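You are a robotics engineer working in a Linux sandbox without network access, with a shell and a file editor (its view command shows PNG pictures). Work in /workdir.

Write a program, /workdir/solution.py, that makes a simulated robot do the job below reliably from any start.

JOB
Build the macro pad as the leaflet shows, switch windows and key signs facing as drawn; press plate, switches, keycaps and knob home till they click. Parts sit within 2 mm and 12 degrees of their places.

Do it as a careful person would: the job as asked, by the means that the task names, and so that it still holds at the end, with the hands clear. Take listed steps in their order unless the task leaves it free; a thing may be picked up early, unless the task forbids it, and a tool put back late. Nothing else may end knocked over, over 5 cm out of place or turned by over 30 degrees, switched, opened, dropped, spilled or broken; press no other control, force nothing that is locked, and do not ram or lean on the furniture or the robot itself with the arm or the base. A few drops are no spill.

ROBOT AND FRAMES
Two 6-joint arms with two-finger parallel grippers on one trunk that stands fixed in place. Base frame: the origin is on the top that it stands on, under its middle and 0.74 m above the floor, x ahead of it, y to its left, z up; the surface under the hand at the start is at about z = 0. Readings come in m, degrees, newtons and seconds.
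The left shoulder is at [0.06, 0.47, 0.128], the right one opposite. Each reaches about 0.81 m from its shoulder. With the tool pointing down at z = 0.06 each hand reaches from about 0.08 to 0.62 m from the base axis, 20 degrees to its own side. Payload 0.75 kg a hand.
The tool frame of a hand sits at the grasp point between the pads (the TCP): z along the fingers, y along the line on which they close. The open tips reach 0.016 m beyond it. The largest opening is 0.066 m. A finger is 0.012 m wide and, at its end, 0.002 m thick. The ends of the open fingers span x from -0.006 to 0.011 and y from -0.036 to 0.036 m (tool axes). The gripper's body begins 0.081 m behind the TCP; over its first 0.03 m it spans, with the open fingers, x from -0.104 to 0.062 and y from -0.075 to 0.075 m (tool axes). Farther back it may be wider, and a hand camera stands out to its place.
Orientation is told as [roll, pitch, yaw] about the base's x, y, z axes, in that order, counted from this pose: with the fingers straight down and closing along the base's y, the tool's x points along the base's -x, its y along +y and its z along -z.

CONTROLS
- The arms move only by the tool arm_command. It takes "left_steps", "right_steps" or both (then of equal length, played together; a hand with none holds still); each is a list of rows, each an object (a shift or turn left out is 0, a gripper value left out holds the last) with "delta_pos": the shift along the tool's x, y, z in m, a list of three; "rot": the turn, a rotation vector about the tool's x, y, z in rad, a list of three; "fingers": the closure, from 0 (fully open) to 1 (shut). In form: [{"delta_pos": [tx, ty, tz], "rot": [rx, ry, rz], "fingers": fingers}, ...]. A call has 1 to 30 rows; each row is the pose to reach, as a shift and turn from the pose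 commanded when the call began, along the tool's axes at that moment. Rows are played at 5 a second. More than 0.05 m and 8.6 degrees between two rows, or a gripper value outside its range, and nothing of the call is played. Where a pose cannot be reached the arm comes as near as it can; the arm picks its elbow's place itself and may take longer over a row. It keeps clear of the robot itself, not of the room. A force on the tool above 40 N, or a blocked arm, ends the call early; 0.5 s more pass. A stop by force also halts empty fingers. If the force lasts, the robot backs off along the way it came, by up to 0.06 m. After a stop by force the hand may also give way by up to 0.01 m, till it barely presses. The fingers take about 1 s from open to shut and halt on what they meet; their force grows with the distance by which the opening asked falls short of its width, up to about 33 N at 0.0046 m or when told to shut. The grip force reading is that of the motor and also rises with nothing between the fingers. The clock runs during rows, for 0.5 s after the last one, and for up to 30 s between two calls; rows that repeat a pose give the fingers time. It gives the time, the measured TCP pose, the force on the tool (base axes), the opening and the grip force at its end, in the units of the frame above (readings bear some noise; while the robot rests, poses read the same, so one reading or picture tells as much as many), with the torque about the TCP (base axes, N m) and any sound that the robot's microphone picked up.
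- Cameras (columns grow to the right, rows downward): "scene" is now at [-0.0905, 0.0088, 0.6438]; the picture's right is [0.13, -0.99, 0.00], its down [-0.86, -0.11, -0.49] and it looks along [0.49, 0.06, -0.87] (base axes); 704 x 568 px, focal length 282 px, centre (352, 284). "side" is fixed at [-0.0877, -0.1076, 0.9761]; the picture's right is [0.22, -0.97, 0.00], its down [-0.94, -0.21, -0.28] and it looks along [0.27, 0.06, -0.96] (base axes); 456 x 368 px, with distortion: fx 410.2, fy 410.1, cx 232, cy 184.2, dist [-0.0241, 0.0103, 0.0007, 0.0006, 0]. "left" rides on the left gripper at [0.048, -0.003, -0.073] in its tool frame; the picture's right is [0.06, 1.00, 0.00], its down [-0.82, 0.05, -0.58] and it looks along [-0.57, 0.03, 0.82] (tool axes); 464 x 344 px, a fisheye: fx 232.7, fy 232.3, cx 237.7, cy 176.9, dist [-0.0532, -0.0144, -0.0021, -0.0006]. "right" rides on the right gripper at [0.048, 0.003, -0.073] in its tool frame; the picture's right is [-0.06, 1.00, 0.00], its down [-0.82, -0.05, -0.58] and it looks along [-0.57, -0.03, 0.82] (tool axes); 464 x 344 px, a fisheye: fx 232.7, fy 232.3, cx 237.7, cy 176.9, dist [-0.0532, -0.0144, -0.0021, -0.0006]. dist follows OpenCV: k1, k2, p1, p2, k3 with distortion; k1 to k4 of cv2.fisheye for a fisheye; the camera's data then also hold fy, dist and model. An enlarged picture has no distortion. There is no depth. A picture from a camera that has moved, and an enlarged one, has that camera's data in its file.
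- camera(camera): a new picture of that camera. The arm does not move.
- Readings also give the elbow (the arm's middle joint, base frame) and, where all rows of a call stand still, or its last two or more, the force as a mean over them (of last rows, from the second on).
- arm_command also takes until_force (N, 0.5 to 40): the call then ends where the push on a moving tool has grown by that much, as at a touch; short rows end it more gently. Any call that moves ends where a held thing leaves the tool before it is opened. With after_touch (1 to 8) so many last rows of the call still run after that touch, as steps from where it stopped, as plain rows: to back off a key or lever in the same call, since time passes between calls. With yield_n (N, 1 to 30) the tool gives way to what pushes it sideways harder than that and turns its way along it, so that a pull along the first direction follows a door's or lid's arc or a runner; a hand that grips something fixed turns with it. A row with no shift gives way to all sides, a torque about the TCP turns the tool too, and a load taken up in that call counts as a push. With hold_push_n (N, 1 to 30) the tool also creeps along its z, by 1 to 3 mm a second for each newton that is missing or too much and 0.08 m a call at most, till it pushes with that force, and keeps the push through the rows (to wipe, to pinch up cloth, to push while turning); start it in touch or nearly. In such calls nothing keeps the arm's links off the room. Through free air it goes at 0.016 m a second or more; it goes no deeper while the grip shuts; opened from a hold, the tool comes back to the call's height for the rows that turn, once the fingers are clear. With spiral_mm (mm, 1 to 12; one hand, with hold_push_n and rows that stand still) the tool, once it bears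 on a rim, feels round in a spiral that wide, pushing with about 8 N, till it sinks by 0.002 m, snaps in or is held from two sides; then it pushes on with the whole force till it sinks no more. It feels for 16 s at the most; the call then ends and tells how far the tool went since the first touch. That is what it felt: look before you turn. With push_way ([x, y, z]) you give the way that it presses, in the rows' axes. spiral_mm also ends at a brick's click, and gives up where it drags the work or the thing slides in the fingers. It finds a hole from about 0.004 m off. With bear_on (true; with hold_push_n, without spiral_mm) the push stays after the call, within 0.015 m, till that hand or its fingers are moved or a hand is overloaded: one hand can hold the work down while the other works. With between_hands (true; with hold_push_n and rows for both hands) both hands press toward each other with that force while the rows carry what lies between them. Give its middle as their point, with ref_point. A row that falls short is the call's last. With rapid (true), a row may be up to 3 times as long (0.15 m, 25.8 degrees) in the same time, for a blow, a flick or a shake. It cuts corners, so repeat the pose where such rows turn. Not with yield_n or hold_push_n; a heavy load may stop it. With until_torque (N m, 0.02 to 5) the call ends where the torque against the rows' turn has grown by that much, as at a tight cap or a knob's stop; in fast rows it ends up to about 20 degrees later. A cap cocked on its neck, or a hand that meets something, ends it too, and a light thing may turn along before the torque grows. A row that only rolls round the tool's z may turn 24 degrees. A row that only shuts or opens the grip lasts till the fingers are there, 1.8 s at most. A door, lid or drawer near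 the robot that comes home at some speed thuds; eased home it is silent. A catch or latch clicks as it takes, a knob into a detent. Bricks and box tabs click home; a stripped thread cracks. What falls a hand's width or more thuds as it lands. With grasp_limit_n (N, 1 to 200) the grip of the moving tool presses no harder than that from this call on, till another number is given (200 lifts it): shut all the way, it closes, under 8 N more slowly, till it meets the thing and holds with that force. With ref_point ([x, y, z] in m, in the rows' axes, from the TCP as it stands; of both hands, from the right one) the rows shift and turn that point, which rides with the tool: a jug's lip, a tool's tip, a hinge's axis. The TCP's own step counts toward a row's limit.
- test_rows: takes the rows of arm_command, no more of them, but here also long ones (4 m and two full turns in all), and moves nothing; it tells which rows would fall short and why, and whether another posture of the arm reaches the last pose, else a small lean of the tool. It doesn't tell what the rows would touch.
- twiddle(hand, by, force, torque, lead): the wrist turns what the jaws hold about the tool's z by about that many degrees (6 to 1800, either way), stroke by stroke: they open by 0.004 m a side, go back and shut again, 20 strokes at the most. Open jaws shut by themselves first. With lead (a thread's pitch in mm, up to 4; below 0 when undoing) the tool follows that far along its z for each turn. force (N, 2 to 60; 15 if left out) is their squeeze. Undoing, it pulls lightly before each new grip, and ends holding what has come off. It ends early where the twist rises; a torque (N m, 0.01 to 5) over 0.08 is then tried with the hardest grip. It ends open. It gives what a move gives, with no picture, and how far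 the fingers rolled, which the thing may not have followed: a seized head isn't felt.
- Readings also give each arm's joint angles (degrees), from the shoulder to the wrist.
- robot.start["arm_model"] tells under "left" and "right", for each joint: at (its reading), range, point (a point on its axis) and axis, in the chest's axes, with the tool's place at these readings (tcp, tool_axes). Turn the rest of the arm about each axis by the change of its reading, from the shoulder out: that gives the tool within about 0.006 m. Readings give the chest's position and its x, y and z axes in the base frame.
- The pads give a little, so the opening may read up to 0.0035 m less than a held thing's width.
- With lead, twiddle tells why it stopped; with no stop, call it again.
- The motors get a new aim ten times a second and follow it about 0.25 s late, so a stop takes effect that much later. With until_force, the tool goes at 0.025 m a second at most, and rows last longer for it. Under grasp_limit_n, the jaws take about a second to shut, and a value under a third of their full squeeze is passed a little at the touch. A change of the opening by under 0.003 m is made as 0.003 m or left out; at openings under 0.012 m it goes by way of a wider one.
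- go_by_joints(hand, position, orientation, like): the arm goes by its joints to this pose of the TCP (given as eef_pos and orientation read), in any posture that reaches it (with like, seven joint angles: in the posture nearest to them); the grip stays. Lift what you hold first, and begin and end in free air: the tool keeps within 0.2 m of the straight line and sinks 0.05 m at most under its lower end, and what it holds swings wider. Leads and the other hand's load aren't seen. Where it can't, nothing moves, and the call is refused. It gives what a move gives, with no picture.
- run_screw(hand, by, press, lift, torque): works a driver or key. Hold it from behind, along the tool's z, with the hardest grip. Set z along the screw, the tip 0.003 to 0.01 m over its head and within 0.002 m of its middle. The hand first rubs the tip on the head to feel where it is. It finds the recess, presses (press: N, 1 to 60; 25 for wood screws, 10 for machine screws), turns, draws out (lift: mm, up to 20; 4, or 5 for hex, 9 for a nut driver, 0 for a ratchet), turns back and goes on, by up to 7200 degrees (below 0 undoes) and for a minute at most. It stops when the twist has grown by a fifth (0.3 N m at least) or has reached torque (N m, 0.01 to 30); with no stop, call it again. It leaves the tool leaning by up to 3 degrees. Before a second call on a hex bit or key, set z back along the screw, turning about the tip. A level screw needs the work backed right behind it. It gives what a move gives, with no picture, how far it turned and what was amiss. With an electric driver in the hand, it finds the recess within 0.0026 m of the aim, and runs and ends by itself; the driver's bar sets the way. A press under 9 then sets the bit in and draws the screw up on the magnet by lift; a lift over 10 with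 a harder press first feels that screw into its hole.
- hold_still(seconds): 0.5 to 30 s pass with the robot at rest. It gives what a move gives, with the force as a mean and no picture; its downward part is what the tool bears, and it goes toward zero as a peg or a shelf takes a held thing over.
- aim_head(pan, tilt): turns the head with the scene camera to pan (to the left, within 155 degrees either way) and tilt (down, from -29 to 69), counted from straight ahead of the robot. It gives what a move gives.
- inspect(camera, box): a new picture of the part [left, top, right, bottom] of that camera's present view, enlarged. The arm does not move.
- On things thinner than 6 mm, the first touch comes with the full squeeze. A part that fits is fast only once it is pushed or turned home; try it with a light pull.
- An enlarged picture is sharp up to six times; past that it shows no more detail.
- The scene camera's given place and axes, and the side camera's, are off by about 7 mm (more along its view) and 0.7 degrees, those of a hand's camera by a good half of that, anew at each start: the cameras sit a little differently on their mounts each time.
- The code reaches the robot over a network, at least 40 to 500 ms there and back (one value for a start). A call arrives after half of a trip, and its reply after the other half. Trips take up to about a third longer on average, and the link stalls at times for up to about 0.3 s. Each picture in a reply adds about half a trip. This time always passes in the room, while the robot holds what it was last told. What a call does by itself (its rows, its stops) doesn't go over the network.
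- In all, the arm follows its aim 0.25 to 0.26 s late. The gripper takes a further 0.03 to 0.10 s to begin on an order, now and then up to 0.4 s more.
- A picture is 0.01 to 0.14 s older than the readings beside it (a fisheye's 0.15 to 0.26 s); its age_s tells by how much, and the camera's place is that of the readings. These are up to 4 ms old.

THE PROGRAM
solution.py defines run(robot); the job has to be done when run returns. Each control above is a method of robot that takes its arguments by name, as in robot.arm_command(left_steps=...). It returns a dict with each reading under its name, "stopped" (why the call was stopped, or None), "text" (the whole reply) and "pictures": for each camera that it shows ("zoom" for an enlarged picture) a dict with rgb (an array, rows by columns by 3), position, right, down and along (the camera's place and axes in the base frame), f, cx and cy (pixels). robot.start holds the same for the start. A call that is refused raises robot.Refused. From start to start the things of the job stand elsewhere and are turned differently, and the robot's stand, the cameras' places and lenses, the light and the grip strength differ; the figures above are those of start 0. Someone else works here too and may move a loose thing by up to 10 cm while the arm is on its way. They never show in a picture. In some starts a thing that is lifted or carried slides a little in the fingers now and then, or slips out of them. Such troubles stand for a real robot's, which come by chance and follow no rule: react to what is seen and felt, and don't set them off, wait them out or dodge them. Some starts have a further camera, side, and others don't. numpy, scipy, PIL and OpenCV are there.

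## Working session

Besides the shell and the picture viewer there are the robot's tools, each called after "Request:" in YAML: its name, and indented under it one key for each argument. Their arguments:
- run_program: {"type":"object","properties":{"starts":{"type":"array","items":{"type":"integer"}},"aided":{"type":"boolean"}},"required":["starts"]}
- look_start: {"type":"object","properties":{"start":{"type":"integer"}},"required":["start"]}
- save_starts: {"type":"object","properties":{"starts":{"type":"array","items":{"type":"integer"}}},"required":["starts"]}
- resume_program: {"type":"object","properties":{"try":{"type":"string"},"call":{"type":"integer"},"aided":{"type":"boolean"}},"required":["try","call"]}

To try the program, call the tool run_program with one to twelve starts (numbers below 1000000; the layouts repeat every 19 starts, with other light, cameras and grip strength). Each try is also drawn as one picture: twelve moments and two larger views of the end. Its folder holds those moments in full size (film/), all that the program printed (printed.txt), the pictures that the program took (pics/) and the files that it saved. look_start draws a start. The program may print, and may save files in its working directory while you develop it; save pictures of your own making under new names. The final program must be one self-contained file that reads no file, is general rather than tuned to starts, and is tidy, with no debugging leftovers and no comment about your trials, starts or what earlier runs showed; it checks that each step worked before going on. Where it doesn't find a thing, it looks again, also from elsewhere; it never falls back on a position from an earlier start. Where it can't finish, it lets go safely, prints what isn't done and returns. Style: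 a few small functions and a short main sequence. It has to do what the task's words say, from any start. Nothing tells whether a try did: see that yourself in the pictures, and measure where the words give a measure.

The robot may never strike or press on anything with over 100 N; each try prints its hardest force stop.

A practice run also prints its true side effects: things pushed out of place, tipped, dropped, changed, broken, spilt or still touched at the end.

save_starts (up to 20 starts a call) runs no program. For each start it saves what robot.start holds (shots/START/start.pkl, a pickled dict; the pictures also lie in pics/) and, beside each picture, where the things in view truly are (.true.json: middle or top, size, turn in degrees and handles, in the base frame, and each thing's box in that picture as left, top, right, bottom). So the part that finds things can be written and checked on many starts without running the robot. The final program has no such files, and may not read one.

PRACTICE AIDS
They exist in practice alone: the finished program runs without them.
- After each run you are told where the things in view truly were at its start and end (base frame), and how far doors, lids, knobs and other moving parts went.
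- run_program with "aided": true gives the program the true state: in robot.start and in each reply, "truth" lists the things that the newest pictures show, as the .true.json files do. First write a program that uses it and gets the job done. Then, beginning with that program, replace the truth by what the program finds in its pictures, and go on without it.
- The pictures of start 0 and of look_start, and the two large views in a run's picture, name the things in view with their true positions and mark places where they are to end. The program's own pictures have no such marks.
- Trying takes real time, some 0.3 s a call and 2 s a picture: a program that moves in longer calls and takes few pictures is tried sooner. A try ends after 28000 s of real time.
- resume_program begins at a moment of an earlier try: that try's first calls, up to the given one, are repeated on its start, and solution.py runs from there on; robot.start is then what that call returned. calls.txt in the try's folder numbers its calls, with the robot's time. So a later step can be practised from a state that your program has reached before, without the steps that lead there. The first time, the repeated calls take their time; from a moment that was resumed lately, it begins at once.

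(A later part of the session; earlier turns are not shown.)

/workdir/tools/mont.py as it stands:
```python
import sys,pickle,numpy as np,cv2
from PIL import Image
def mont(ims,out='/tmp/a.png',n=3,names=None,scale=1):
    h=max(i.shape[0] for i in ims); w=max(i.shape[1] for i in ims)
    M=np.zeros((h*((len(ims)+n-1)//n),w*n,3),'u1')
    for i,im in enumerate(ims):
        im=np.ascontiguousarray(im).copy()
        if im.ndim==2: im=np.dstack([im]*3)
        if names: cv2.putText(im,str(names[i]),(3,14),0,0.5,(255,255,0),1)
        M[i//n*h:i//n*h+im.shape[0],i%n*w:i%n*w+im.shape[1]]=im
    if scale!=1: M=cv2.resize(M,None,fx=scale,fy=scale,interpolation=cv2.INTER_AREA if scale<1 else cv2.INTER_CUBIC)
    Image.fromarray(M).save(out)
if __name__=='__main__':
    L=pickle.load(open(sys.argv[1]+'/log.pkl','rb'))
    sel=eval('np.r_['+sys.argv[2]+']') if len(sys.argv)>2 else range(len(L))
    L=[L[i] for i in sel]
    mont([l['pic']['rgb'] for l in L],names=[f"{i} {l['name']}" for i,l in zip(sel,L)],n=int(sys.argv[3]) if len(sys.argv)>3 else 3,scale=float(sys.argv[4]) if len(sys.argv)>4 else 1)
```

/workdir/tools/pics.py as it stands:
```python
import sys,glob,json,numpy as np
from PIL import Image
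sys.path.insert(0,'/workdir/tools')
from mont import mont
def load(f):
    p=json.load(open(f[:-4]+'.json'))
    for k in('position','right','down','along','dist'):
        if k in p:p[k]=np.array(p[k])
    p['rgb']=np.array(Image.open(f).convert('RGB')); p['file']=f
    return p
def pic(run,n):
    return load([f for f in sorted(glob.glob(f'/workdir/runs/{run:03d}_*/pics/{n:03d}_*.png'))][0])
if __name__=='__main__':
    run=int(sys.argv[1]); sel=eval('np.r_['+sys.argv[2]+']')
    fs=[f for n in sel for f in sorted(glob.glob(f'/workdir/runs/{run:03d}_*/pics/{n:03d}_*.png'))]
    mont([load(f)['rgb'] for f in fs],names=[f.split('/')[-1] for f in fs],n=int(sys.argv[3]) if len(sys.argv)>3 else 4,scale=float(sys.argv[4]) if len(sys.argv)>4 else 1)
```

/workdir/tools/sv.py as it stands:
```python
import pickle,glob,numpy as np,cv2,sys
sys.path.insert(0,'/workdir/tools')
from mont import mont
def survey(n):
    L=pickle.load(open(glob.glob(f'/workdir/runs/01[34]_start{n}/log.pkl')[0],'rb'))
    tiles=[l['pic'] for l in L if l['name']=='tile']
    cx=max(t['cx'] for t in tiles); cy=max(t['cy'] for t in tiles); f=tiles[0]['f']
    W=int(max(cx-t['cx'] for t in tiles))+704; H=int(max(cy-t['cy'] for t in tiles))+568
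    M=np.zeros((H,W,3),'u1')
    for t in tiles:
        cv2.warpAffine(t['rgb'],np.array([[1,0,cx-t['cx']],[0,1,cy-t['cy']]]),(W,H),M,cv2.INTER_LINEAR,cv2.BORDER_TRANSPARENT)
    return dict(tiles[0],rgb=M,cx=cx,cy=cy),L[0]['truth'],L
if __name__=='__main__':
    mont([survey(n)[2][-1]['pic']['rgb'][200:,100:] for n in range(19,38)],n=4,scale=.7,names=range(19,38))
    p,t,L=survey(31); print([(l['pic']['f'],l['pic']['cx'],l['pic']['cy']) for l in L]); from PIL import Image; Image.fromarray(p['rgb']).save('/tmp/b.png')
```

```bash
cd /workdir; cat src/c_see.py src/d_parts.py
```

```text
# ---------------------------------------------------------------- fitting models to pictures


def camera_pose(picture):
    axes = Rotation.from_matrix(np.c_[picture["right"], picture["down"], picture["along"]])
    return frame(axes.as_matrix(), 1000 * np.array(picture["position"]))


class View:
    """An undistorted picture and its camera's pose. A thing is a pair of a model and a pose."""

    def __init__(self, picture, pose):
        self.pose, self.f, self.centre = pose, picture["f"], np.array([picture["cx"], picture["cy"]]) - .5
        self.size = np.array(picture["rgb"].shape[1::-1])
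        self.soft = cv2.GaussianBlur(np.sqrt(picture["rgb"].astype("f4") / 255) @ OPPONENT, (0, 0), 1)

    def depth(self, points):
        return (points - self.pose[:3, 3]) @ self.pose[:3, 2]

    def pixels(self, points):
        points = carry(inv(self.pose), points)
        return self.f * points[..., :2] / np.maximum(points[..., 2:], 1) + self.centre

    def rays(self, uv):
        return (uv - self.centre) / self.f @ self.pose[:3, :2].T + self.pose[:3, 2]

    def sample(self, uv, grain):
        """Colours at a grid of pixels, averaged over grain pixels."""
        grain = max(1., grain)
        small = cv2.resize(self.soft, None, fx=1 / grain, fy=1 / grain, interpolation=cv2.INTER_AREA)
        return cv2.remap(small, ((uv + .5) / grain - .5).astype("f4"), None, cv2.INTER_LINEAR,
                         borderMode=cv2.BORDER_REPLICATE)

    def facing(self, point):
        """A frame at the point with its z along the line of sight."""
        return shift(point) @ swing(Z, point - self.pose[:3, 3])

    def trace(self, things, uv):
        """Depth and colour of the nearest thing at these pixels."""
        rays = self.rays(uv)
        depth, label = np.array([model.cast(carry(inv(T), self.pose[:3, 3]), rays @ T[:3, :3])
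                                 for model, T in things]).swapaxes(0, 1)
        return depth.min(0), label[depth.argmin(0), np.arange(len(uv))].astype(int)

    def outline(self, model, T, others=()):
        """Visible model points where the colour changes, with the normal and the change there."""
        P, things = carry(T, model.points), [(model, T), *others]
        uv, depth = self.pixels(P), self.depth(P)
        normal = unit(self.pixels(P + .01 * model.ways @ T[:3, :3].T) - uv)[:, ::-1] * [-1, 1]
        k = np.flatnonzero((depth > 5) & (uv > 4).all(1) & (uv < self.size - 5).all(1))
        k = k[self.trace(things, uv[k])[0] > depth[k] - .15]
        (near_a, a), (near_b, b) = (self.trace(things, uv[k] + side * normal[k]) for side in (-.8, .8))
        edge = (TINT[a] != TINT[b]).any(1) & (np.abs(np.minimum(near_a, near_b) / depth[k] - 1) < 10 / self.f)
        return model.points[k[edge]], normal[k[edge]], TINT[b[edge]] - TINT[a[edge]]

    def edges(self, uv, normal, change, reach):
        """Distance along each normal to the best matching edge, and that edge's strength."""
        steps = np.arange(-reach - 2, reach + 3)
        line = (uv[:, None] + steps[:, None] * normal[:, None]).astype("f4")
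        profile = cv2.remap(self.soft, line, None, cv2.INTER_LINEAR, borderMode=cv2.BORDER_REPLICATE)
        slope = (profile[:, 2:] - profile[:, :-2]) / 2
        match = np.maximum((slope * change[:, None]).sum(2), 0) + .08 * np.abs(slope[..., 0])
        match /= length(change)[:, None] + .03
        a, b, c = match[:, :-2], match[:, 1:-1], match[:, 2:]
        peaks = b * ((b >= a) & (b >= c)) * np.exp(-(steps[2:-2] / reach) ** 2)
        best = np.arange(len(uv)), peaks.argmax(1)
        fine = np.clip((a - c)[best] / np.minimum(2 * (a - 2 * b + c)[best], -1e-9), -.5, .5)
        return steps[2:-2][best[1]] + fine, np.minimum(peaks[best] / .02, 1)

    def fit(self, model, T, others=(), reaches=(2, 1.2, .8, .5, .4), slack=(20, 20)):
        """Pull the outline onto the picture's edges; gives the pose and a score from 0 to 1."""
        start, v, stiff = T, np.zeros(6), np.repeat(slack, 6 // len(slack)) ** -2.
        for reach in reaches:
            points, normal, change = self.outline(model, T, others)
            if len(points) < 20:
                return T, 0
            reach = max(3, int(reach * self.f / np.median(self.depth(carry(T, points)))))
            uv = self.pixels(carry(T, points))
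            distance, weight = self.edges(uv, normal, change, reach)

            def miss(v):
                return ((self.pixels(carry(start @ from_twist(v), points)) - uv) * normal).sum(1) - distance
            J = (np.array([miss(v + e) for e in .01 * np.eye(6)]) - miss(v)) / .01
            for spread in np.maximum(reach * np.array([.5, .35, .25, .2]), .6):
                r = miss(v)
                W = J * weight / (1 + (r / spread) ** 2) ** 2 / 4
                v = v - np.linalg.solve(W @ J.T + np.diag(stiff), W @ r + stiff * v)
            T = start @ from_twist(v)
        return T, np.mean(weight * np.exp(-miss(v) ** 2 / 2))

    def seek(self, model, guesses, reach, others=(), keep=3, **options):
        """Slide each guess over the picture by up to reach, and fit the best few."""
        scale = self.f / max(self.depth(guesses[0][:3, 3]), 80)
        grain, found = max(1, reach * scale / 24), []
        small = cv2.resize(self.soft, None, fx=1 / grain, fy=1 / grain, interpolation=cv2.INTER_AREA)
        slope = np.stack(np.gradient(cv2.GaussianBlur(small, (0, 0), .8), axis=(1, 0)), 2)
        slope /= np.linalg.norm(slope, axis=(2, 3), keepdims=True) + .02
        slope = np.pad(slope.reshape(*small.shape[:2], 6), ((25, 25), (25, 25), (0, 0)))
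        for T in guesses:
            points, normal, change = self.outline(model, T, others)
            cells = np.round((self.pixels(carry(T, points)) + .5) / grain + .5).astype(int)
            match = np.zeros((49, 49))
            for (u, v), n, c in zip(cells, normal, unit(change)):
                match += slope[v:v + 49, u:u + 49] @ np.outer(n, c).ravel().astype("f4")
            v, u = np.unravel_index(match.argmax(), match.shape)
            found.append((match.max() / (len(points) + 20),
                          shift(self.pose[:3, :2] @ [u - 24, v - 24] * grain / scale) @ T))
        found.sort(key=lambda pair: -pair[0])
        return max((self.fit(model, T, others, **options) for _, T in found[:keep]), key=lambda pair: pair[1])

    def polish(self, model, T, kicks, others=(), **options):
        """Fit again from a few poses close by, and keep the best."""
        found = self.fit(model, T, others, **options)
        for kick in kicks:
            found = max(found, self.fit(model, found[0] @ from_twist(kick), others, **options), key=lambda pair: pair[1])
        return found

# ---------------------------------------------------------------- the kit
# Pad frame: origin in the middle of the fitted plate's top face, x to the right, y to the back.

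KEYS = dict(zip(["white", "green", "teal", "purple", "red", "orange", "yellow", "pink"], 19.05 * np.array(
    [(-3.25, -.5), (-2.25, -.5), (-1.25, -.5), (-.25, -.5), (1.25, -.5), (3.25, -.5), (2.25, -.5), (2.25, .5)])))
SHAFT = np.array([9.525, 12])
RIM, MAT, TABLE = 1.5, -19.5, -29.5
ARROW = [[(4.7, 0), (.2, 4), (.2, -4)], [(.3, 1.55), (.3, -1.55), (-4.6, 1.55), (-4.6, -1.55)]]
SIGNS = {
    "white": ("black", 0, [[(0, 4.7), (-4.7, .2), (4.7, .2)], [(-2.9, .3), (2.9, .3), (-2.9, -4.2), (2.9, -4.2)]]),
    "green": ("light", 0, [[(4.3, 0), (-3.2, 4.3), (-3.2, -4.3)]]),
    "teal": ("light", 0, [[(1.8, 0), (-4.5, 4), (-4.5, -4)], [(2.1, 3.9), (2.1, -3.9), (4.2, 3.9), (4.2, -3.9)]]),
    "purple": ("light", 0, [[(-4.4, 1.8), (-4.4, -1.8), (0, 1.8), (0, -1.8)],
                            [(-1.4, 1.8), (-1.4, -1.8), (2.7, 4.7), (2.7, -4.7)]]),
    "red": ("light", 180, ARROW), "orange": ("black", 0, ARROW),
    "yellow": ("black", -90, ARROW), "pink": ("black", 90, ARROW)}


def case_solids():
    shell = np.array(box(169.4, 62.4, MAT, RIM, r=4.4))
    solids = [("black", box(161, 62.2, MAT, MAT + 8.9)), ("brass", box(99.6, 24.4, MAT, MAT + 9.6)),
              ("brass", slab((-70.6, -34), (-32, -30), (MAT + 8, MAT + 15.3)))]
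    for s in (-1, 1):
        solids += [("rim", np.maximum(shell, [78.3, -99, -99]) * [s, 1, 1]),
                   ("black", slab((78.25 * s, 79 * s), (-25.4, 25.4), (MAT, RIM - .05)))]
        for t in (-1, 1):
            solids += [("rim", slab((15 * s, 78.3 * s), (25.4 * t, 31.2 * t), (MAT, RIM))),
                       ("black", slab((15.05 * s, 78.3 * s), (25.35 * t, 26 * t), (MAT, RIM - .05)))]
    return solids


def mat_solids():
    solids = [("mat", slab((-290, 290), (-100, 131.5), (TABLE, MAT)))]
    for s in (-1, 1):
        solids += [("wood", slab((-78.7, 78.7), (32.3 * s, 38.3 * s), (MAT, MAT + 6))),
                   ("wood", slab((85.7 * s, 91.7 * s), (-24.4, 24.4), (MAT, MAT + 6))),
                   ("wood", slab(45 * s + np.array([-198, -192]), (-48.5, -17.5), (MAT, MAT + 6.5))),
                   ("black", slab((117, 270.5), 22 * s + np.array([76.5, 87.5]), (MAT, MAT + 6)))]
    return solids


def leaflet_solids():
    return placed([("light", slab((-212, 212), (0, 302), (-4, 0))), ("black", slab((8, 195), (12, 78), (-1, .1))),
                   ("brass", slab((17, 186), (20, 71), (-1, .2)))], turn(60 * X))


def board_solids():
    holes = [("black", disc(size, -1, .02, at=key + at, n=8)) for key in KEYS.values()
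             for size, at in ((4, (0, 0)), (2.4, (-3.81, 2.54)), (2.4, (2.54, 5.08)))]
    return holes + faced("board", box(148, 42, -1.6, 0, r=1.3)) + faced("light", np.add(box(12, 12, 0, 3), [*SHAFT, 0])) + [
        ("steel", disc(6, 0, 19.4, at=SHAFT)), ("black", np.add(box(10.3, 10.3, 0, 1), [-47, 10, 0]))]


def plate_solids():
    h, (x, y) = 7.15, KEYS["pink"]
    bars = np.sort([-78, 78, *(key[0] + side for key in list(KEYS.values())[:7] for side in (-h, h))])
    pieces = [((-78, 78), ys) for ys in ((-25, -y - h), (h - y, y - h), (y + h, 25))]
    pieces += [(xs, (y - h, y + h)) for xs in ((-78, x - h), (x + h, 78))]
    pieces += [(xs, (-y - h, h - y)) for xs in bars.reshape(-1, 2)]
    return sum((faced("brass", slab(xs, ys, (-1.5, 0))) for xs, ys in pieces), [("black", disc(9, -1, .02, at=SHAFT))])


def switch_solids(colour):
    return [("black", box(15.6, 15.6, 0, .95, r=.5)),
            ("black", box(13.65, 13.65, 0, -3.1, r=.5) + box(12.13, 12.13, -5.07, r=.5)),
            ("black", disc(3.75, -5, -7.2, n=8) + disc(2.2, -8.07, n=8)),
            ("black", slab((-3.15, 3.15), (-3.58, -7.33), (1, 3.64)) + slab((-3.15, 3.15), (-3.58, -5.7), [6.17])),
            (colour + " top", box(14.65, 14.65, .95, r=.7) + box(14.1, 14.1, 3.64, r=.7) + box(11.08, 11.08, 6.07, r=.7)),
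            (colour + " stem", box(7, 5.47, 6, 6.37)), (colour + " stem", box(4, 1.2, 6, 10.3)),
            (colour + " stem", box(1.2, 4, 6, 10.3)),
            *(("brass", np.array(box(1.5, .4, -5, -8)) + pin) for pin in ((-3.81, 2.54, 0), (2.54, 5.08, 0)))]


def cap_solids(colour):
    ink, heading, shapes = SIGNS[colour]
    sign = [(ink, [(x, y, z) for x, y in shape for z in (10, 10.82)]) for shape in shapes]
    return placed(sign, turn(Z * heading)) + [
        (colour, box(18, 18, 0, r=.9) + box(17.66, 17.66, 2.88, r=.94) + box(14.3, 14.3, 10.78, r=1.2)),
        (colour.replace("white", "light"), box(13.3, 13.3, 10, 10.8, r=1.2)),
        (colour + " shade", box(15.6, 15.6, -.02, 1)), (colour, disc(5.6, -.04, 1))]


def knob_solids():
    return [("steel shade", disc(17, 0, 14, n=24)), ("steel", disc(16, 13, 14.6, n=24)), ("black", disc(6.4, -.02, 1))]


SWITCHES = ["red switch", "blue switch"]
MODELS = {"board": Model(board_solids(), 1), "plate": Model(plate_solids(), 1), "knob": Model(knob_solids()),
          **{name: Model(switch_solids(name.split()[0])) for name in SWITCHES},
          **{colour + " cap": Model(cap_solids(colour)) for colour in KEYS}}
FLAT = {"plate": ((1, 0, -1), 35, cv2.subtract), "board": ((1, 0, 0), 11, cv2.absdiff)}
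SMALL = [name for name in MODELS if name not in FLAT]
JIG, LEAFLET = Model(case_solids() + mat_solids(), 3), Model(leaflet_solids(), 6)
GROUND = Model(mat_solids() + [("none", box(2000, 2000, TABLE - 99, TABLE))], 99)
STAND = Model([("black", disc(116, 0, 10)), ("black", box(84, 84, 0, 40) + disc(60, 500, at=(-130, 0)))]
              + [("black", disc(236, 0, 20, at=(60, y))) for y in (-470, 470)], 99)
```

```bash
cd /workdir; cat src/e_find.py src/f_arm.py
```

```text
# ---------------------------------------------------------------- recognising loose parts

GRID = np.stack(np.meshgrid(*[1.5 * (np.arange(26) - 12.5)] * 2, [0]), -1)[:, :, 0]


@dataclass(eq=False)
class Part:
    name: str
    pose: np.ndarray
    score: float
    model = property(lambda self: MODELS[self.name])
    thing = property(lambda self: (self.model, self.pose))
    middle = property(lambda self: carry(self.pose, self.model.middle))


def patterns(patches):
    """Band-passed brightness and colour of square patches, for every small shift, as unit vectors."""
    patches = np.asarray(patches, "f4")
    bands = gaussian_filter(patches, (0, .6, .6, 0)) - gaussian_filter(patches, (0, 3, 3, 0))
    windows = np.lib.stride_tricks.sliding_window_view(bands, (20, 20), (1, 2))
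    return unit(windows.reshape(len(patches), 7, 7, -1))


def drawing(model, axes):
    """The model as seen along the z of these axes."""
    points = carry(shift(model.middle) @ axes, GRID.reshape(-1, 3) - 30 * Z)
    points = np.vstack([points + axes[:3, :2] @ d for d in ((.2, .55), (-.55, .2), (-.2, -.55), (.55, -.2))])
    return TINT[model.cast(points, np.tile(axes[:3, 2], (len(points), 1)))[1]].reshape(4, *GRID.shape).mean(0)


@lru_cache(None)
def gallery(name, n=200):
    z, around = np.linspace(-1, 1, 2 * n + 1)[1::2], np.arange(n) * np.pi * (3 - 5 ** .5)
    axes = [swing(Z, (r * np.cos(a), r * np.sin(a), h)) for h, r, a in zip(z, np.sqrt(1 - z * z), around)]
    return axes, patterns([drawing(MODELS[name], a) for a in axes])[:, 3, 3].copy()


def patches(view, frames):
    uv = np.vstack([view.pixels(carry(T, GRID)) for T in frames])
    return patterns(view.sample(uv, .75 * view.f / view.depth(frames[0][:3, 3])).reshape(-1, *GRID.shape))


def matched(view, name, guess, others=()):
    """The small part fitted from this guess, scored by its outline and its likeness."""
    model = MODELS[name]
    T, score = view.fit(model, guess, others, slack=(8, 15))
    sight = view.facing(carry(T, model.middle))
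    drawn = patterns([drawing(model, frame((inv(T) @ sight)[:3, :3]))])
    return Part(name, T, score * (drawn[0, 3, 3] @ patches(view, [sight])[0, 3, 3]))


def recognise(view, point, names=SMALL, others=(), tries=6):
    """The small part that best explains the picture round a point."""
    frames = [view.facing(point) @ turn(Z * roll) for roll in range(0, 360, 15)]
    seen, guesses, distinct = patches(view, frames).reshape(24 * 49, -1), [], []
    for name in names:
        axes, drawn = gallery(name)
        match = (drawn @ seen.T).reshape(-1, 49)
        for k in np.argsort(-match.max(1))[:60]:
            v, u = divmod(match[k].argmax(), 7)
            centre = frames[k % 24] @ shift(1.5 * u - 4.5, 1.5 * v - 4.5, 0)
            guesses.append(Part(name, centre @ inv(shift(MODELS[name].middle) @ axes[k // 24]), match[k].max()))
    for guess in sorted(guesses, key=lambda part: -part.score):
        first = 2 if guess.name == "knob" else 0
        if len(distinct) < tries and not any(other.name == guess.name and (
                other.pose * guess.pose)[:3, first:3].sum(0).min() > .85 for other in distinct):
            distinct.append(guess)
    return best(matched(view, guess.name, guess.pose, others) for guess in distinct)


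def best(parts):
    return max(parts, key=lambda part: part.score, default=None)


def drop(model, T, things):
    """How far the model can sink till it rests on the things."""
    above = carry(T, model.corners) + 40 * Z
    down = np.tile(-Z, (len(above), 1))
    return min(other.cast(carry(inv(P), above), down @ P[:3, :3])[0].min() for other, P in things) - 40


def rested(view, part, things):
    """The part slid along the line of sight till it lies on the things."""
    sight = part.middle - view.pose[:3, 3]
    for _ in range(3):
        part.pose = shift(-sight / sight[2] * drop(*part.thing, things)) @ part.pose
    return part


class Plan:
    """A picture laid out on a level plane, one cell to the mm."""

    def __init__(self, view, xs, ys, height=MAT):
        self.view, self.points = view, np.stack(np.meshgrid(np.arange(*xs), np.arange(*ys), [height]), -1)[:, :, 0]
        self.uv = view.pixels(self.points)
        self.colour = view.sample(self.uv, view.f / view.depth(self.points.mean((0, 1))))
        self.free = ((self.uv > 0) & (self.uv < view.size)).all(2)

    def hide(self, things):
        """Leave out the cells that show these things; a part on a dark rack still counts."""
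        label = self.view.trace(things, self.uv[::2, ::2].reshape(-1, 2))[1].reshape(self.uv[::2, ::2].shape[:2])
        hidden = cv2.erode(cv2.dilate((label > 1).astype("u1"), np.ones((11, 11))), np.ones((7, 7)))
        self.free &= cv2.resize(hidden, self.free.shape[::-1]) == 0

    def flat_part(self, name):
        """The board or the plate, found by the pattern of its eight key holes."""
        weights, size, contrast = FLAT[name]
        shade = (100 + 150 * self.colour @ np.linalg.solve(OPPONENT, weights)).astype("u1")
        holes = contrast(cv2.medianBlur(shade, size), shade).clip(5, 30) - 5.
        holes = cv2.GaussianBlur(holes * self.free, (0, 0), 2.5)
        holes, (h, w), found = np.pad(np.sqrt(holes), 90), holes.shape, []
        for yaw, stretch in product(range(0, 360, 3), np.arange(.88, 1.13, .04)):
            cells = (np.add(list(KEYS.values()), [[(0, 2)], [(9.5, 2)]]) * [stretch, 1]) @ turn(-yaw * Z)[:2, :2]
            on, between = (sum(holes[v:v + h:2, u:u + w:2] for u, v in row) for row in (cells + 90.5).astype(int))
            k = np.unravel_index((on - between).argmax(), on.shape)
            found.append((on[k] - between[k], yaw, self.points[::2, ::2][k]))
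        _, yaw, point = max(found, key=lambda triple: triple[0])
        guesses = [shift(point) @ turn(Z * (yaw + c)) @ turn((a, b, 0))
                   for a in (-10, 0, 10) for b in (-12, -6, 0, 6, 12) for c in range(-6, 7, 2)]
        return Part(name, *self.view.seek(MODELS[name], guesses, 6, keep=6, reaches=(3, 2, 1.5, 1, 1), slack=(8, 8)))

    def spots(self):
        """Points where something of a small part's size stands out from its surroundings."""
        levels = (128 + 120 * (self.colour - [1, 0, 0])).clip(0, 255).astype("u1")
        odd = np.minimum(length(cv2.absdiff(levels, cv2.medianBlur(levels, 45))) / 12, 1) * self.free
        lines = np.maximum(*(cv2.morphologyEx(odd, cv2.MORPH_OPEN, np.ones(k)) for k in ((1, 61), (61, 1))))
        odd = cv2.GaussianBlur(cv2.morphologyEx(odd - lines, cv2.MORPH_OPEN, np.ones((3, 3))), (0, 0), 4)
        return self.points[(odd == cv2.dilate(odd, np.ones((13, 13)))) & (odd > .25)]

# ---------------------------------------------------------------- the arms

LINKS = [(Z, (0, 0, 0)), (Y, (60, 0, 300)), (Y, (0, 0, 300)), (Z, (0, 0, 0)), (Y, (0, 0, 0)), (Z, (0, 0, 200))]
LOWEST, HIGHEST = np.array([(-170, -100, 14, -170, 10, -172), (170, 67, 174, 170, 124, 172)])
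DOWN, TIP = turn(180 * Y), shift(3, 0, 16.5)
LOOK, HIGH = 40, 55
SAG, PLAY = np.array([(0, -1, -.3, 0, 0, 0), (.15, .7, .35, .2, .2, .2)])


class Trouble(Exception):
    """A step did not work out."""


def tool_pose(q):
    """The tool as seen from the shoulder."""
    T = np.eye(4)
    for a, (axis, link) in zip(q, LINKS):
        T = T @ turn(a * axis) @ shift(link)
    return T


def posture(T):
    """Joint angles for a tool pose; not a number when it is out of reach."""
    x, y, z = T[:3, 3] - 200 * T[:3, 2]
    upper, far, slant = np.hypot(60, 300), length([x, y, z]), np.arctan2(np.hypot(x, y), z)
    if far > upper + 300:
        return np.full(6, np.nan)
    swivel = np.arctan2(y, x)
    shoulder = slant - np.arccos((far ** 2 + 60 ** 2) / (2 * upper * far)) - np.arctan2(60, 300)
    forearm = slant + np.arccos((far ** 2 - 60 ** 2) / (600 * far))
    W = Rotation.from_euler("ZY", (swivel, forearm)).as_matrix().T @ T[:3, :3]
    return np.degrees([swivel, shoulder, forearm - shoulder,
                       np.arctan2(W[1, 2], W[0, 2]), np.arccos(W[2, 2].clip(-1, 1)), np.arctan2(W[2, 1], -W[2, 0])])


@lru_cache(None)
def fingers(opening, step=1):
    """Both fingers in the tip frame: the tool's axes, midway between the fingertips."""
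    return Model([("black", slab((-5.07, 5.07), s * (opening / 2 + np.array([0, 1.64])), [0])
                   + slab((-31.7, 19.7), s * (opening / 2 + np.array([7.4, 40.2])), [-80])) for s in (-1, 1)], step)


@lru_cache(None)
def hand_points(opening):
    """Points on the fingers and, with a margin, on the gripper's body, camera and wrist."""
    body = [slab((-112, 64), (-80, 80), (-93, -135)), slab((25, 75), (-30, 30), (-74, -125)), disc(90, -130, -270, n=8)]
    points = fingers(opening, 2.5).points
    return np.vstack([points[points[:, 2] > -36], Model([("black", b) for b in body], 30).points, *body])


def back(T, distance):
    return T @ shift(0, 0, -distance)


def raised(T):
    return shift(Z * max(0, HIGH - T[2, 3])) @ T


class Arm:
    """One arm with its camera. Poses are those of the tip frame in the pad frame."""

    def __init__(self, robot, hand):
        self.robot, self.hand, self.reply, self.base = robot, hand, robot.start, np.eye(4)
        self.shoulder = shift(1000 * np.add(robot.start["chest position"], robot.start["arm_model"][hand]["point"][1]))
        self.lens = robot.start["pictures"][hand]
        self.eye = inv(self.shoulder @ tool_pose(self.q) @ TIP) @ camera_pose(self.lens)
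        self.errors, self.rest = np.zeros(9), np.eye(4)
        self.doubt = np.diag([1.5, 1, 1, 3, 3, 4, 10, 10, 4]) ** 2
        self.aim, self.sag, self.held = self.q, SAG.copy(), None

    tip = property(lambda self: self.tip_at(self.errors) @ self.rest)
    opening = property(lambda self: 1000 * self.reply[self.hand + "_gripper_width"])
    force = property(lambda self: np.array(self.reply[self.hand + "_ft_force"]))

    @property
    def q(self):
        turned = frame(Rotation.from_euler("xyz", self.reply[self.hand + "_orientation"], degrees=True).as_matrix())
        return posture(inv(self.shoulder) @ shift(1000 * np.array(self.reply[self.hand + "_eef_pos"])) @ turned @ DOWN)

    def tip_at(self, errors):
        return shift(errors[6:]) @ self.base @ self.shoulder @ tool_pose(self.q + errors[:6]) @ TIP

    def joints(self, goal):
        return posture(inv(shift(self.errors[6:]) @ self.base @ self.shoulder) @ goal @ inv(TIP @ self.rest)) - self.errors[:6]

    def leeway(self, goal):
        """Degrees to the nearest joint limit; negative where the goal is out of reach."""
        q = self.joints(goal)
        return np.nan_to_num(np.minimum(q - LOWEST, HIGHEST - q), nan=-99).min()

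    def learn(self, true):
        """Take in where the tip truly is, as joint offsets, a shift of the base and what is left over."""
        now = inv(self.tip_at(self.errors))
        H = np.array([twist(now @ self.tip_at(self.errors + e)) for e in np.eye(9)]).T
        gain = self.doubt @ H.T @ np.linalg.inv(H @ self.doubt @ H.T + np.eye(6))
        self.errors = self.errors + gain @ twist(now @ true)
        self.doubt = self.doubt - gain @ H @ self.doubt + 1e-4 * np.eye(9)
        self.rest = inv(self.tip_at(self.errors)) @ true

    def look(self, point, width):
        """An enlarged picture of about that many mm round a point."""
        camera, lens = self.tip @ self.eye, self.lens
        ray = carry(inv(camera), point)
        off = np.radians(angle(ray, Z))
        off *= np.polyval([*lens["dist"][::-1], 1], off ** 2)
        half = np.clip(lens["f"] * width / 2 / length(ray), 39, 165)
        centre = np.clip(off * lens["f"] * unit(ray[:2]) + [lens["cx"], lens["cy"]], half + 1,
                         np.array(lens["rgb"].shape[1::-1]) - half - 1)
        reply = self.robot.inspect(camera=self.hand, box=np.r_[centre - half, centre + half].tolist())
        return View(reply["pictures"]["zoom"], camera)

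    def own(self):
        """The fingers and what they hold, as things."""
        return [(fingers(round(self.opening)), self.tip)] + ([(self.held.model, self.tip @ self.held.pose)] if self.held else [])

    def find_fingers(self):
        """Correct the camera's place on the hand by the look of the open fingers."""
        view = self.look(self.tip[:3, 3], 90)
        seen, score = view.seek(fingers(round(self.opening, 1)), [self.tip], 10, reaches=(6, 4, 2, 1, .5), slack=(5, .01))
        if score < .6:
            raise Trouble("the fingers are not seen")
        self.eye = inv(seen) @ view.pose

    def send(self, q):
        """Go by the joints to these angles."""
        T = self.shoulder @ tool_pose(q)
        like = np.insert(q * ([-1, 1, 1, -1, 1, -1] if self.hand == "left" else 1), 2, 0)
        self.aim, self.reply = q, self.robot.go_by_joints(
            hand=self.hand, position=(T[:3, 3] / 1000).tolist(), like=like.tolist(),
            orientation=Rotation.from_matrix((T @ DOWN)[:3, :3]).as_euler("xyz", degrees=True).tolist())

    def aim_for(self, goal):
        """Joint aims that make up for the friction on the way to the goal."""
        q = self.joints(goal)
        if np.isnan(q).any():
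            raise Trouble("out of reach")
        way = np.sign(q - self.q) * (np.abs(q - self.q) > .02)
        return np.where(way, q + self.sag + way * PLAY, self.aim), way

    def move(self, goal, within=99):
        """Go to a pose through free air, and go again till the tip is within so many mm of it."""
        for _ in range(6):
            aim, way = self.aim_for(goal)
            self.send(aim)
            self.sag = np.where(way, aim - self.q - way * PLAY, self.sag).clip(SAG - 1, SAG + 1)
            if length(twist(inv(goal) @ self.tip) * [1, 1, .5, .3, .3, .3]) < within:
                break

    def travel(self, goal):
        """Up, across and down."""
        if length(twist(inv(self.tip) @ goal)) > 40:
            self.move(raised(self.tip))
            self.move(raised(goal))
        self.move(goal)

    def can(self, goal):
        return min(self.leeway(T) for T in (goal, back(goal, LOOK), raised(back(goal, LOOK)))) > 0

    def rows(self, steps, **options):
        """Play steps, given as six numbers each in the tool's axes."""
        rows = [{"delta_pos": (v[:3] / 1000).tolist(), "rot": np.radians(v[3:]).tolist()} for v in steps]
        self.reply = self.robot.arm_command(**{self.hand + "_steps": rows}, **options)

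    def reach(self, goal, force):
        """Go straight to a pose; tells whether a touch of that force came first."""
        aim, _ = self.aim_for(goal)
        step = twist(inv(tool_pose(self.aim)) @ tool_pose(aim))
        self.rows(np.linspace(0, step, 3 + int(length(step) / 8))[1:], until_force=force)
        self.aim = self.q if self.reply["stopped"] else aim
        return bool(self.reply["stopped"])

    def grip(self, opening, squeeze=200):
        self.reply = self.robot.arm_command(**{self.hand + "_steps": [{"fingers": float(1 - min(opening / 66, 1))}] * 2},
                                            grasp_limit_n=squeeze)
```

```bash
cd /workdir; cat src/g_bench.py tools/tail.py /tmp/e.py; cat runs/016_start1/printed.txt | cut -c1-260 | head -80
```

```text
# ---------------------------------------------------------------- the job

ORIGIN = np.eye(4)
STEPS = [("board", shift(0, 0, -5)), ("plate", ORIGIN),
         *((SWITCHES[i // 4], shift(*key, 0)) for i, key in enumerate(KEYS.values())),
         *((colour + " cap", shift(*key, 6.5)) for colour, key in KEYS.items()), ("knob", shift(*SHAFT, 3))]
# Where each kind of part is gripped, how wide it is there, from which sides, and how high over its seat it first touches.
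Kind = namedtuple("Kind", "centre width yaws entry")
KINDS = {"board": Kind((*SHAFT, 8), 6, range(0, 360, 30), 9), "plate": Kind((0, 0, -2.3), 50, (0, 180), 16),
         "switch": Kind((0, 0, 2.2), 15.6, range(0, 360, 90), 8), "cap": Kind((0, 0, 3.5), 18, range(0, 360, 90), 5),
         "knob": Kind((0, 0, 6), 17, range(0, 360, 30), 12)}


def kind(name):
    return KINDS[name.split()[-1]]


def hand_at(point, yaw=0, lean=0):
    return shift(point) @ turn(Z * yaw) @ turn(Y * lean) @ DOWN


@lru_cache(None)
def grips(name):
    """Tip frames, counted from the part, that close on two of its opposite faces."""
    return [back(hand_at(kind(name).centre, yaw, lean), -1 - 2 * abs(np.sin(np.radians(lean))))
            for yaw in kind(name).yaws for lean in (range(-180, 180, 6) if name in SMALL else [0])]


def leaning(T):
    return angle(T[:3, 2], -Z)


def clearance(poses, opening, things):
    """The least distance between the hand, in any of these poses, and the things."""
    points = np.vstack([carry(T, hand_points(round(opening))) for T in poses])
    return min((model.distance(carry(inv(P), points), 6).min() for model, P in things), default=6)


class Bench:
    """The robot and all that it knows of the table, in the pad frame."""

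    def __init__(self, robot):
        self.robot, self.arms = robot, [Arm(robot, "left"), Arm(robot, "right")]
        self.built, self.loose, self.fixed = [], [], []
        self.pad = Model(case_solids(), 1.5)
        for arm in self.arms:
            self.park(arm)
            arm.find_fingers()
        robot.aim_head(pan=0, tilt=60)
        view = self.overview()
        jig, score = view.seek(JIG, [shift(240, 50, -TABLE) @ turn(-90 * Z)], 150, reaches=(12, 6, 3, 2, 1.5))
        self.head = inv(jig) @ view.pose
        base = inv(shift(*jig[:2, 3], -TABLE) @ swing(jig[:3, 2], Z) @ frame(jig[:3, :3]))
        for arm in self.arms:
            arm.base = base
        whole = View(robot.camera(camera="scene")["pictures"]["scene"], self.head)
        guesses = [shift(x, 205, TABLE + 3) @ turn(Z * a) for x in (-60, 40, 140) for a in range(-12, 13, 4)]
        leaflet, _ = whole.seek(LEAFLET, guesses, 70, reaches=(20, 10, 6, 5), slack=(50, 50, 1, 1, 1, 10))
        self.fixed = [(GROUND, ORIGIN), (LEAFLET, leaflet), (STAND, base)]
        view.pose = self.head
        self.survey(view)

    def park(self, arm):
        goal = arm.base @ arm.shoulder @ hand_at((240, 0, 100))
        if length(twist(inv(goal) @ arm.tip)) > 30:
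            arm.move(raised(arm.tip))
            arm.move(goal)

    def overview(self):
        """One sharp picture of the table, put together from enlarged ones."""
        tiles = [self.robot.inspect(camera="scene", box=[u, v, u + 141, v + 114])["pictures"]["zoom"]
                 for v in (196, 306) for u in (148, 282, 416)]
        centres = np.array([(tile["cx"], tile["cy"]) for tile in tiles])
        offsets = centres.max(0) - centres
        rgb = np.zeros((*(offsets.max(0)[::-1] + tiles[0]["rgb"].shape[:2]).astype(int), 3), "u1")
        for tile, offset in zip(tiles, offsets):
            cv2.warpAffine(tile["rgb"], np.c_[np.eye(2), offset], rgb.shape[1::-1], rgb, borderMode=cv2.BORDER_TRANSPARENT)
        return View(dict(tiles[0], rgb=rgb), camera_pose(tiles[0]))

    def survey(self, view=None):
        """Find all loose parts anew with the head's camera."""
        if view is None:
            for arm in self.arms:
                self.park(arm)
            view = self.overview()
            view.pose = self.head
        plan, self.loose = Plan(view, (-400, 450), (-330, 260)), []
        plan.hide(self.fixed + [(self.pad, ORIGIN)])
        for name in list(FLAT)[:max(0, 2 - len(self.built))]:
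            self.loose.append(plan.flat_part(name))
            plan.hide([self.loose[-1].thing])
        for part in sorted((recognise(view, spot + 5 * Z) for spot in plan.spots()), key=lambda part: -part.score):
            rested(view, part, self.fixed[:1])
            if part.score > .3 and all(length(part.middle - other.middle) > 11 for other in self.loose):
                self.loose.append(part)

    def choose_grip(self, part, seat):
        """The cheapest (cost, arm, grip, whether the part can go straight to its seat)."""
        fixed, opening, options = self.fixed + [(self.pad, ORIGIN)], kind(part.name).width + 8, []
        near = [other.thing for other in self.loose if other is not part and length(other.middle - part.middle) < 110]
        for grip in grips(part.name):
            T = part.pose @ grip
            arms = [arm for arm in self.arms if leaning(T) < 44 and arm.can(T)]
            path = [back(T, d) for d in (0, 12, LOOK)]
            if not arms or (room := clearance(path, opening, fixed)) < .5:
                continue
            room = min(room, clearance(path, opening, near))
            fits = leaning(grip) < 15 and clearance([seat @ grip], opening - 5, fixed) > .3
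            for arm in arms:
                direct = fits and arm.can(seat @ grip)
                cost = 100 * (not direct) + leaning(grip) + .3 * leaning(T) + 25 * max(0, 2 - room)
                options.append((cost + 2 * max(0, 10 - arm.leeway(T)), arm, grip, direct))
        return min(options, key=lambda option: option[0], default=(np.inf, None, None, False))

    def locate(self, arm, point, width=130):
        """Look at the pad, and learn from it where the hand is."""
        view, first = arm.look(point, width), not arm.errors.any()
        guesses = [turn(Z * a) for a in (range(-8, 9, 2) if first else [0])]
        seen, score = view.seek(self.pad, guesses, 25 if first else 6, arm.own(), reaches=(6, 4, 2, 1)[2 - 2 * first:])
        kicks = np.outer((5, -5), np.eye(6)[0]) if len(self.built) < 2 else []
        seen, score = view.polish(self.pad, seen, kicks, arm.own(), reaches=(3, 2, 1, .6, .4))
        show(view, 'pad %.2f' % score, (self.pad, seen, arm.own()))
        print('    pad', twist(seen), '%.2f' % score)
        arm.learn(inv(seen) @ arm.tip)

    def refit(self, arm, part, width, others):
        view = arm.look(part.middle, width)
        T, score = view.seek(part.model, [part.pose], 5, others, slack=(8, 15))
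        show(view, part.name + ' %.2f' % score, (part.model, T, others))
        print('    refit', part.name, twist(inv(part.pose) @ T), '%.2f' % score)
        return Part(part.name, T, score)

    def pick(self, part, seat):
        cost, arm, grip, direct = self.choose_grip(part, seat)
        print('pick', part.name, twist(part.pose), cost, arm.hand, twist(grip), direct)
        size = 2 * length(part.model.corners - part.model.middle).max()
        for other in self.arms:
            if other is not arm:
                self.park(other)
        arm.grip(66)
        arm.travel(back(part.pose @ grip, LOOK))
        view = arm.look(part.middle, size + 50)
        if part.name in FLAT:
            part.pose, part.score = view.seek(part.model, [part.pose @ turn(Z * a) for a in (-4, 0, 4)], 15, arm.own(), reaches=(4, 3, 2, 1, .6))
        else:
            found = recognise(view, part.middle, others=arm.own())
            print('    found', found.name, twist(inv(part.pose) @ found.pose), found.score)
            part.pose, part.score = found.pose, found.score
        show(view, 'first %.2f' % part.score, (*part.thing, arm.own()))
        arm.grip(kind(part.name).width + 8)
        arm.move(back(part.pose @ grip, 18))
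        part.pose = self.refit(arm, part, min(size + 15, 110), arm.own()).pose
        arm.move(back(part.pose @ grip, 12), 1.2)
        arm.reach(part.pose @ grip, 14); said(arm, 'down'); print('    miss', twist(inv(part.pose @ grip) @ arm.tip))
        arm.grip(0); said(arm, 'grip')
        arm.held = Part(part.name, inv(arm.tip) @ part.pose, 1)
        self.loose.remove(part)
        arm.move(shift(25 * Z) @ arm.tip)
        self.in_hand(arm)
        return arm

    def in_hand(self, arm):
        held = Part(arm.held.name, arm.tip @ arm.held.pose, 1)
        arm.held.pose = inv(arm.tip) @ self.refit(arm, held, 110 if held.name in FLAT else 36, arm.own()[:1]).pose

    def hover(self, arm, seat, offset=(0, 0, 0)):
        entry = kind(arm.held.name).entry
        goal = lambda height: shift(Z * height + offset) @ seat @ inv(arm.held.pose)
        arm.travel(goal(entry + 22))
        self.locate(arm, seat[:3, 3], 150)
        arm.move(goal(entry + 6))
        self.in_hand(arm)
        self.locate(arm, seat[:3, 3], 110)
        arm.move(goal(entry + 1.5), .7)
        return goal

    def add(self, name, seat):
        self.built.append((name, seat))
        self.pad = Model(self.pad.solids + placed(MODELS[name].solids, seat), 1.2)

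# ================= development tail
import pickle, time, os
np.set_printoptions(precision=2,suppress=True,linewidth=170)
LOG=[]; VIEWS=[]
def draw(view,things,s=1):
    im=cv2.resize((255*np.clip(view.soft@np.linalg.inv(OPPONENT),0,1)**1.6).astype('u1'),None,fx=s,fy=s,interpolation=cv2.INTER_CUBIC)
    for (m,t,oth),col in zip(things,[(0,255,0),(255,0,255),(0,255,255),(255,255,0)]*9):
        Q,n,c=view.outline(m,t,oth); uv=view.pixels(carry(t,Q))
        for u in uv:
            u=np.round((u+.5)*s-.5).astype(int); im[max(u[1],0):u[1]+1,max(u[0],0):u[0]+2]=col
    return im
NSHOW=[0]
def show(view,label,*things):
    im=draw(view,[(t[0],t[1],t[2] if len(t)>2 else ()) for t in things]); cv2.putText(im,f'{NSHOW[0]} {label}',(3,14),0,.5,(255,255,0),1)
    cv2.imwrite(f'v{NSHOW[0]:03d}.jpg',im[...,::-1],[1,92]); NSHOW[0]+=1
def said(A,label=''):
    t=A.reply['text']; print('   ',label,'tip',twist(A.tip@DOWN),'F',A.force,'w %.1f'%A.opening,'stop:',A.reply['stopped'],'|',[l for l in t.split('\n') if not l.startswith(('left_','right_','time_s','chest','head'))])
def truth(B,A,what):
    r=B.robot.camera(camera='scene'); print('    truth',[(t['name'],t['centre'],t['yaw'],t['tilt'],t['foot_top_z']) for t in r['truth'] if what in t['name']])
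def where(A,seat): print('    part off',twist(inv(seat)@A.tip@A.held.pose))
def run(robot):
    B=Bench(robot); L=B.arms[0]
    L.travel(hand_at((0,-20,70),90)); B.locate(L,(0,0,0),200)
    for name,seat in STEPS[:2]:
        A=B.pick(best(p for p in B.loose if p.name==name),seat)
        goal=B.hover(A,seat); where(A,seat); said(A)
        if name=='plate': A.move(goal(4.5),.7); where(A,seat); said(A)
        A.reach(goal(-3),8); where(A,seat); said(A,'push')
        B.in_hand(A); where(A,seat)
        A.rows([np.zeros(6)]*4,hold_push_n=10,spiral_mm=3); where(A,seat); said(A,'spiral')
        B.in_hand(A); where(A,seat)
        A.grip(kind(name).width+6); said(A,'open'); A.held=None; A.move(shift(40*Z)@A.tip); truth(B,A,name)
        B.refit(A,Part(name,seat,1),180,A.own()+[(B.pad,ORIGIN)]); B.locate(A,(0,0,0),180)
        B.add(name,seat)
    pad [ 8.22 13.95 -6.79  1.48 -1.32  0.52] 0.78
pick board [-201.77 -109.64  -19.87    5.41    5.88  -70.92] 2.246702129190295 left [  9.53  12.     7.   155.88  90.    -0.  ] True
    refit board [ 0.48  1.95 -0.23 -2.29 -0.63 -0.14] 0.56
    down tip [-190.02 -111.2    -8.01    5.7    -5.06  170.49] F [-1.  -0.6  2.4] w 13.7 stop: None | ["left joints allow a turn about the tool's z of: [330.0, -20.0]"]
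    miss [ 0.6  -0.66 -1.41  0.24  0.11 -0.02]
    grip tip [-190.53 -111.12   -8.81    5.86   -4.92  170.49] F [-1.8  0.7  5.2] w 5.7 stop: None | ["left joints allow a turn about the tool's z of: [330.0, -20.0]"]
    refit board [ 2.18 -3.9  -0.36 -1.73 -0.76  0.19] 0.32
    pad [ 1.81  0.79 -2.91  1.65  0.52  0.08] 0.32
    refit board [ 1.72  5.81 -1.85 12.9   1.57 -0.65] 0.57
    pad [-1.56 -2.2   0.78  4.67  2.05  0.58] 0.69
    part off [-0.3   2.8  11.55  0.23 -0.33  0.36]
     tip [   4.53   15.13   14.4    -5.43  -11.98 -118.85] F [  9.4 -10.    5.4] w 5.7 stop: None | []
    part off [-0.12  3.02  9.54  0.42 -0.63  0.52]
    push tip [   4.63   15.35   12.46   -4.99  -11.97 -118.73] F [-2.2  1.2 -0.4] w 5.7 stop: stopped in row 3 (left hand): the force on the tool changed by as much as was asked; the commanded pose now lies on the row's line, as far along as the tool got | ["l
    refit board [-4.62 -2.43 -2.92 -3.43 -1.5   0.51] 0.54
    part off [-4.69  0.57  6.55 -3.   -2.14  1.01]
    part off [-0.85  1.8   3.   -2.28 -3.16  0.9 ]
    spiral tip [   8.29   16.42    9.25   -3.5   -11.84 -118.94] F [ 0.5 -4.4  8.3] w 5.7 stop: None | ["left joints allow a turn about the tool's z of: [20.0, -320.0]", 'the left tool went since the first touch: [-0.0001, -0.0016, -0.0031]']
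    refit board [-3.37  1.52  2.66  1.67 -1.72  1.75] 0.36
    part off [-4.39  3.37  5.4  -0.64 -4.83  2.72]
    open tip [   8.3    16.32    9.25   -3.5   -11.84 -119.04] F [-1.2  1.6 -0.6] w 11.8 stop: None | ["left joints allow a turn about the tool's z of: [20.0, -320.0]"]
    truth [('green circuit board', [0.29, 0.051, 0.033], -90.0, 0, [0.022, 0.044])]
    refit board [ 0.15 -3.84  5.4  -4.32 -0.7  -0.8 ] 0.75
    pad [ -3.71 -15.25   5.7    1.78  -5.27   2.92] 0.45
pick plate [-194.23   58.26   -7.92    1.58   -0.54   -0.36] 0.5020923958256674 left [  0.    0.   -3.3   0.  180.    0. ] True
    refit plate [ 1.9   4.42  5.17  0.82 -1.2   0.49] 0.62
    down tip [-198.96   67.7    -8.14   -5.69   -8.32   -0.28] F [0.7 0.5 2.8] w 58.1 stop: None | ["left joints allow a turn about the tool's z of: [120.0, -220.0]"]
    miss [-1.14  0.62 -1.74 -0.3  -0.18  0.02]
    grip tip [-199.33   67.29   -8.47   -5.71   -8.     -0.38] F [-1.   1.2  5.5] w 49.0 stop: None | ["left joints allow a turn about the tool's z of: [120.0, -220.0]"]
    refit plate [-3.07 -2.74 -6.33  1.25  0.07 -0.34] 0.68
    pad [-2.25 -3.23 -0.61  7.98  4.84 -4.32] 0.61
    refit plate [ 6.43  5.71  4.97 -9.91  1.54  0.38] 0.26
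    pad [ 5.34  6.39  0.6  -1.56  0.83  2.25] 0.63
    part off [-0.24 -0.11 18.33  0.03 -0.36  0.1 ]
     tip [-2.89 -2.56 17.23  8.97 -1.83 -0.02] F [ 1.6 -7.3 -0.2] w 0.0 stop: None | []
    part off [-0.43 -0.35  4.64  0.22  0.09  0.13]
     tip [-3.08 -2.8   3.55  9.15 -1.38 -0.03] F [ 0.3  2.3 -0.2] w 0.0 stop: None | []
    part off [ 0.79  0.63 -0.15  0.01 -0.4  -0.17]
    push tip [-1.87 -1.81 -1.26  8.94 -1.9  -0.29] F [-0.1 -1.4  2. ] w 0.0 stop: None | ["left joints allow a turn about the tool's z of: [160.0, -180.0]"]
    refit plate [-1.91 -6.94 -2.96 12.94  0.15  1.79] 0.24
    part off [-1.12 -6.3  -3.13 12.94 -0.27  1.67]
    part off [ -2.33  -4.29 -13.16  14.08  -0.53   3.49]
    spiral tip [ -3.23   0.13 -11.21  10.11  -2.2    1.5 ] F [ 6.1 -4.2  8. ] w 0.0 stop: None | ["left joints allow a turn about the tool's z of: [170.0, -180.0]", 'the left tool went since the first touch: [-0.0009, 0.0, -0.0002]']
    refit plate [ 1.99 -0.92 -0.78 -1.96 -1.04 -1.5 ] 0.21
    part off [ -0.29  -4.88 -14.11  12.15  -1.44   1.86]
    open tip [-5.88 21.35 -0.28 11.58 -3.21  3.15] F [5.2 1.8 7.6] w 54.7 stop: None | ["left joints allow a turn about the tool's z of: [160.0, -180.0]"]
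    truth [('brass switch plate', [0.349, 0.245, 0.018], -90.0, 0, [0.017, 0.019])]
    refit plate [ 17.22 -14.21   8.21   0.89  -3.86   0.46] 0.22
    pad [-18.4   -2.25 -11.14 -11.93  -1.22  -1.36] 0.60
```

```bash
cd /workdir; cat tools/vs.py tools/dev.py; ls runs/016_start1 runs/016_start1/film | head -60; python3 tools/vs.py 16 1 all 5 0.6
```

```text
import sys,glob,numpy as np,cv2
sys.path.insert(0,'/workdir/tools')
from mont import mont
d=glob.glob('/workdir/runs/%03d_start%s'%(int(sys.argv[1]),sys.argv[2]))[0]
fs=sorted(glob.glob(d+'/v*.jpg'))
if len(sys.argv)>3 and sys.argv[3]!='all': fs=[d+'/v%03d.jpg'%i for i in eval('np.r_['+sys.argv[3]+']')]
ims=[cv2.imread(f) for f in fs]; ims=[i[...,::-1] for i in ims if i is not None]
mont(ims,n=int(sys.argv[4]) if len(sys.argv)>4 else 4,scale=float(sys.argv[5]) if len(sys.argv)>5 else 1)
import sys,pickle,time,glob; sys.path.insert(0,'/workdir/tools')
for f in sorted(glob.glob('/workdir/src/*.py')): exec(compile(open(f).read(),f,'exec'))
from pics import pic, load, mont
from PIL import Image
np.set_printoptions(precision=2,suppress=True,linewidth=170)
def draw(view,model,T,others=(),s=2,crop=230,more=()):
    im=cv2.resize((255*np.clip(view.soft@np.linalg.inv(OPPONENT),0,1)**1.4).astype('u1'),None,fx=s,fy=s,interpolation=cv2.INTER_CUBIC)
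    for m,t,col in [*[(m,t,(255,0,255)) for m,t in more],(model,T,(0,255,0))]:
        Q,n,c=view.outline(m,t,[o for o in others if o[0] is not m]); uv=view.pixels(carry(t,Q))
        for u in uv:
            u=np.round((u+.5)*s-.5).astype(int); im[max(u[1],0):u[1]+2,max(u[0],0):u[0]+2]=col
    if crop:
        c=np.clip((view.pixels(carry(T,model.middle))*s).astype(int),0,(view.size*s).astype(int)); r=crop
        im=cv2.copyMakeBorder(im,r,r,r,r,0)[c[1]:c[1]+2*r,c[0]:c[0]+2*r]
    return im
def tune(build,par,data,free,deltas=(.3,.15,.07),**kw):
    """data: list of [view,key,T,others]"""
    def score(p,keep=False):
        tot=0; Ms={}
        for i,d in enumerate(data):
            if d[1] not in Ms: Ms[d[1]]=build(d[1],p)
            T,q=d[0].fit(Ms[d[1]],d[2],d[3] if len(d)>3 else (),reaches=(.5,),**kw); tot+=q
            if keep:d[2]=T
        return tot/len(data)
    for dl in deltas:
        score(par,True); best=score(par)
        for k in free:
            for s in(1,-1):
                moved=False
                for _ in range(5):
                    p=dict(par); p[k]=round(p[k]+s*dl,2); q=score(p)
                    if q>best+1e-4: best=q; par.update(p); moved=True
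                    else: break
                if moved: break
        print(dl,round(best,3),{k:par[k] for k in free},flush=True)
    score(par,True)
from sv import survey as _sv
def bench(n):
    """mosaic view in the pad frame, truth in the pad frame, log"""
    p,t,L=_sv(n); v=View(p,inv(pickle.load(open('/workdir/tools/J.pkl','rb'))[n]))
    c=np.array([x for x in t if 'plate' in x['name']][0]['centre'])*1000-[60,195,0]
    pad=shift(c[0],c[1],29.5)@turn(-90*Z)
    for x in t: x['p']=carry(inv(pad),1000*np.array(x['centre']))
    return v,t,L,pad
runs/016_start1:
calls.txt
film
film.png
pics
printed.txt
solution.py
v000.jpg
v001.jpg
v002.jpg
v003.jpg
v004.jpg
v005.jpg
v006.jpg
v007.jpg
v008.jpg
v009.jpg
v010.jpg
v011.jpg
v012.jpg
v013.jpg
v014.jpg
v015.jpg
v016.jpg
v017.jpg
v018.jpg
v019.jpg
v020.jpg

runs/016_start1/film:
00_0s.png
01_10s.png
02_30s.png
03_41s.png
04_53s.png
05_63s.png
06_81s.png
07_91s.png
08_102s.png
09_115s.png
10_135s.png
11_140s.png
```

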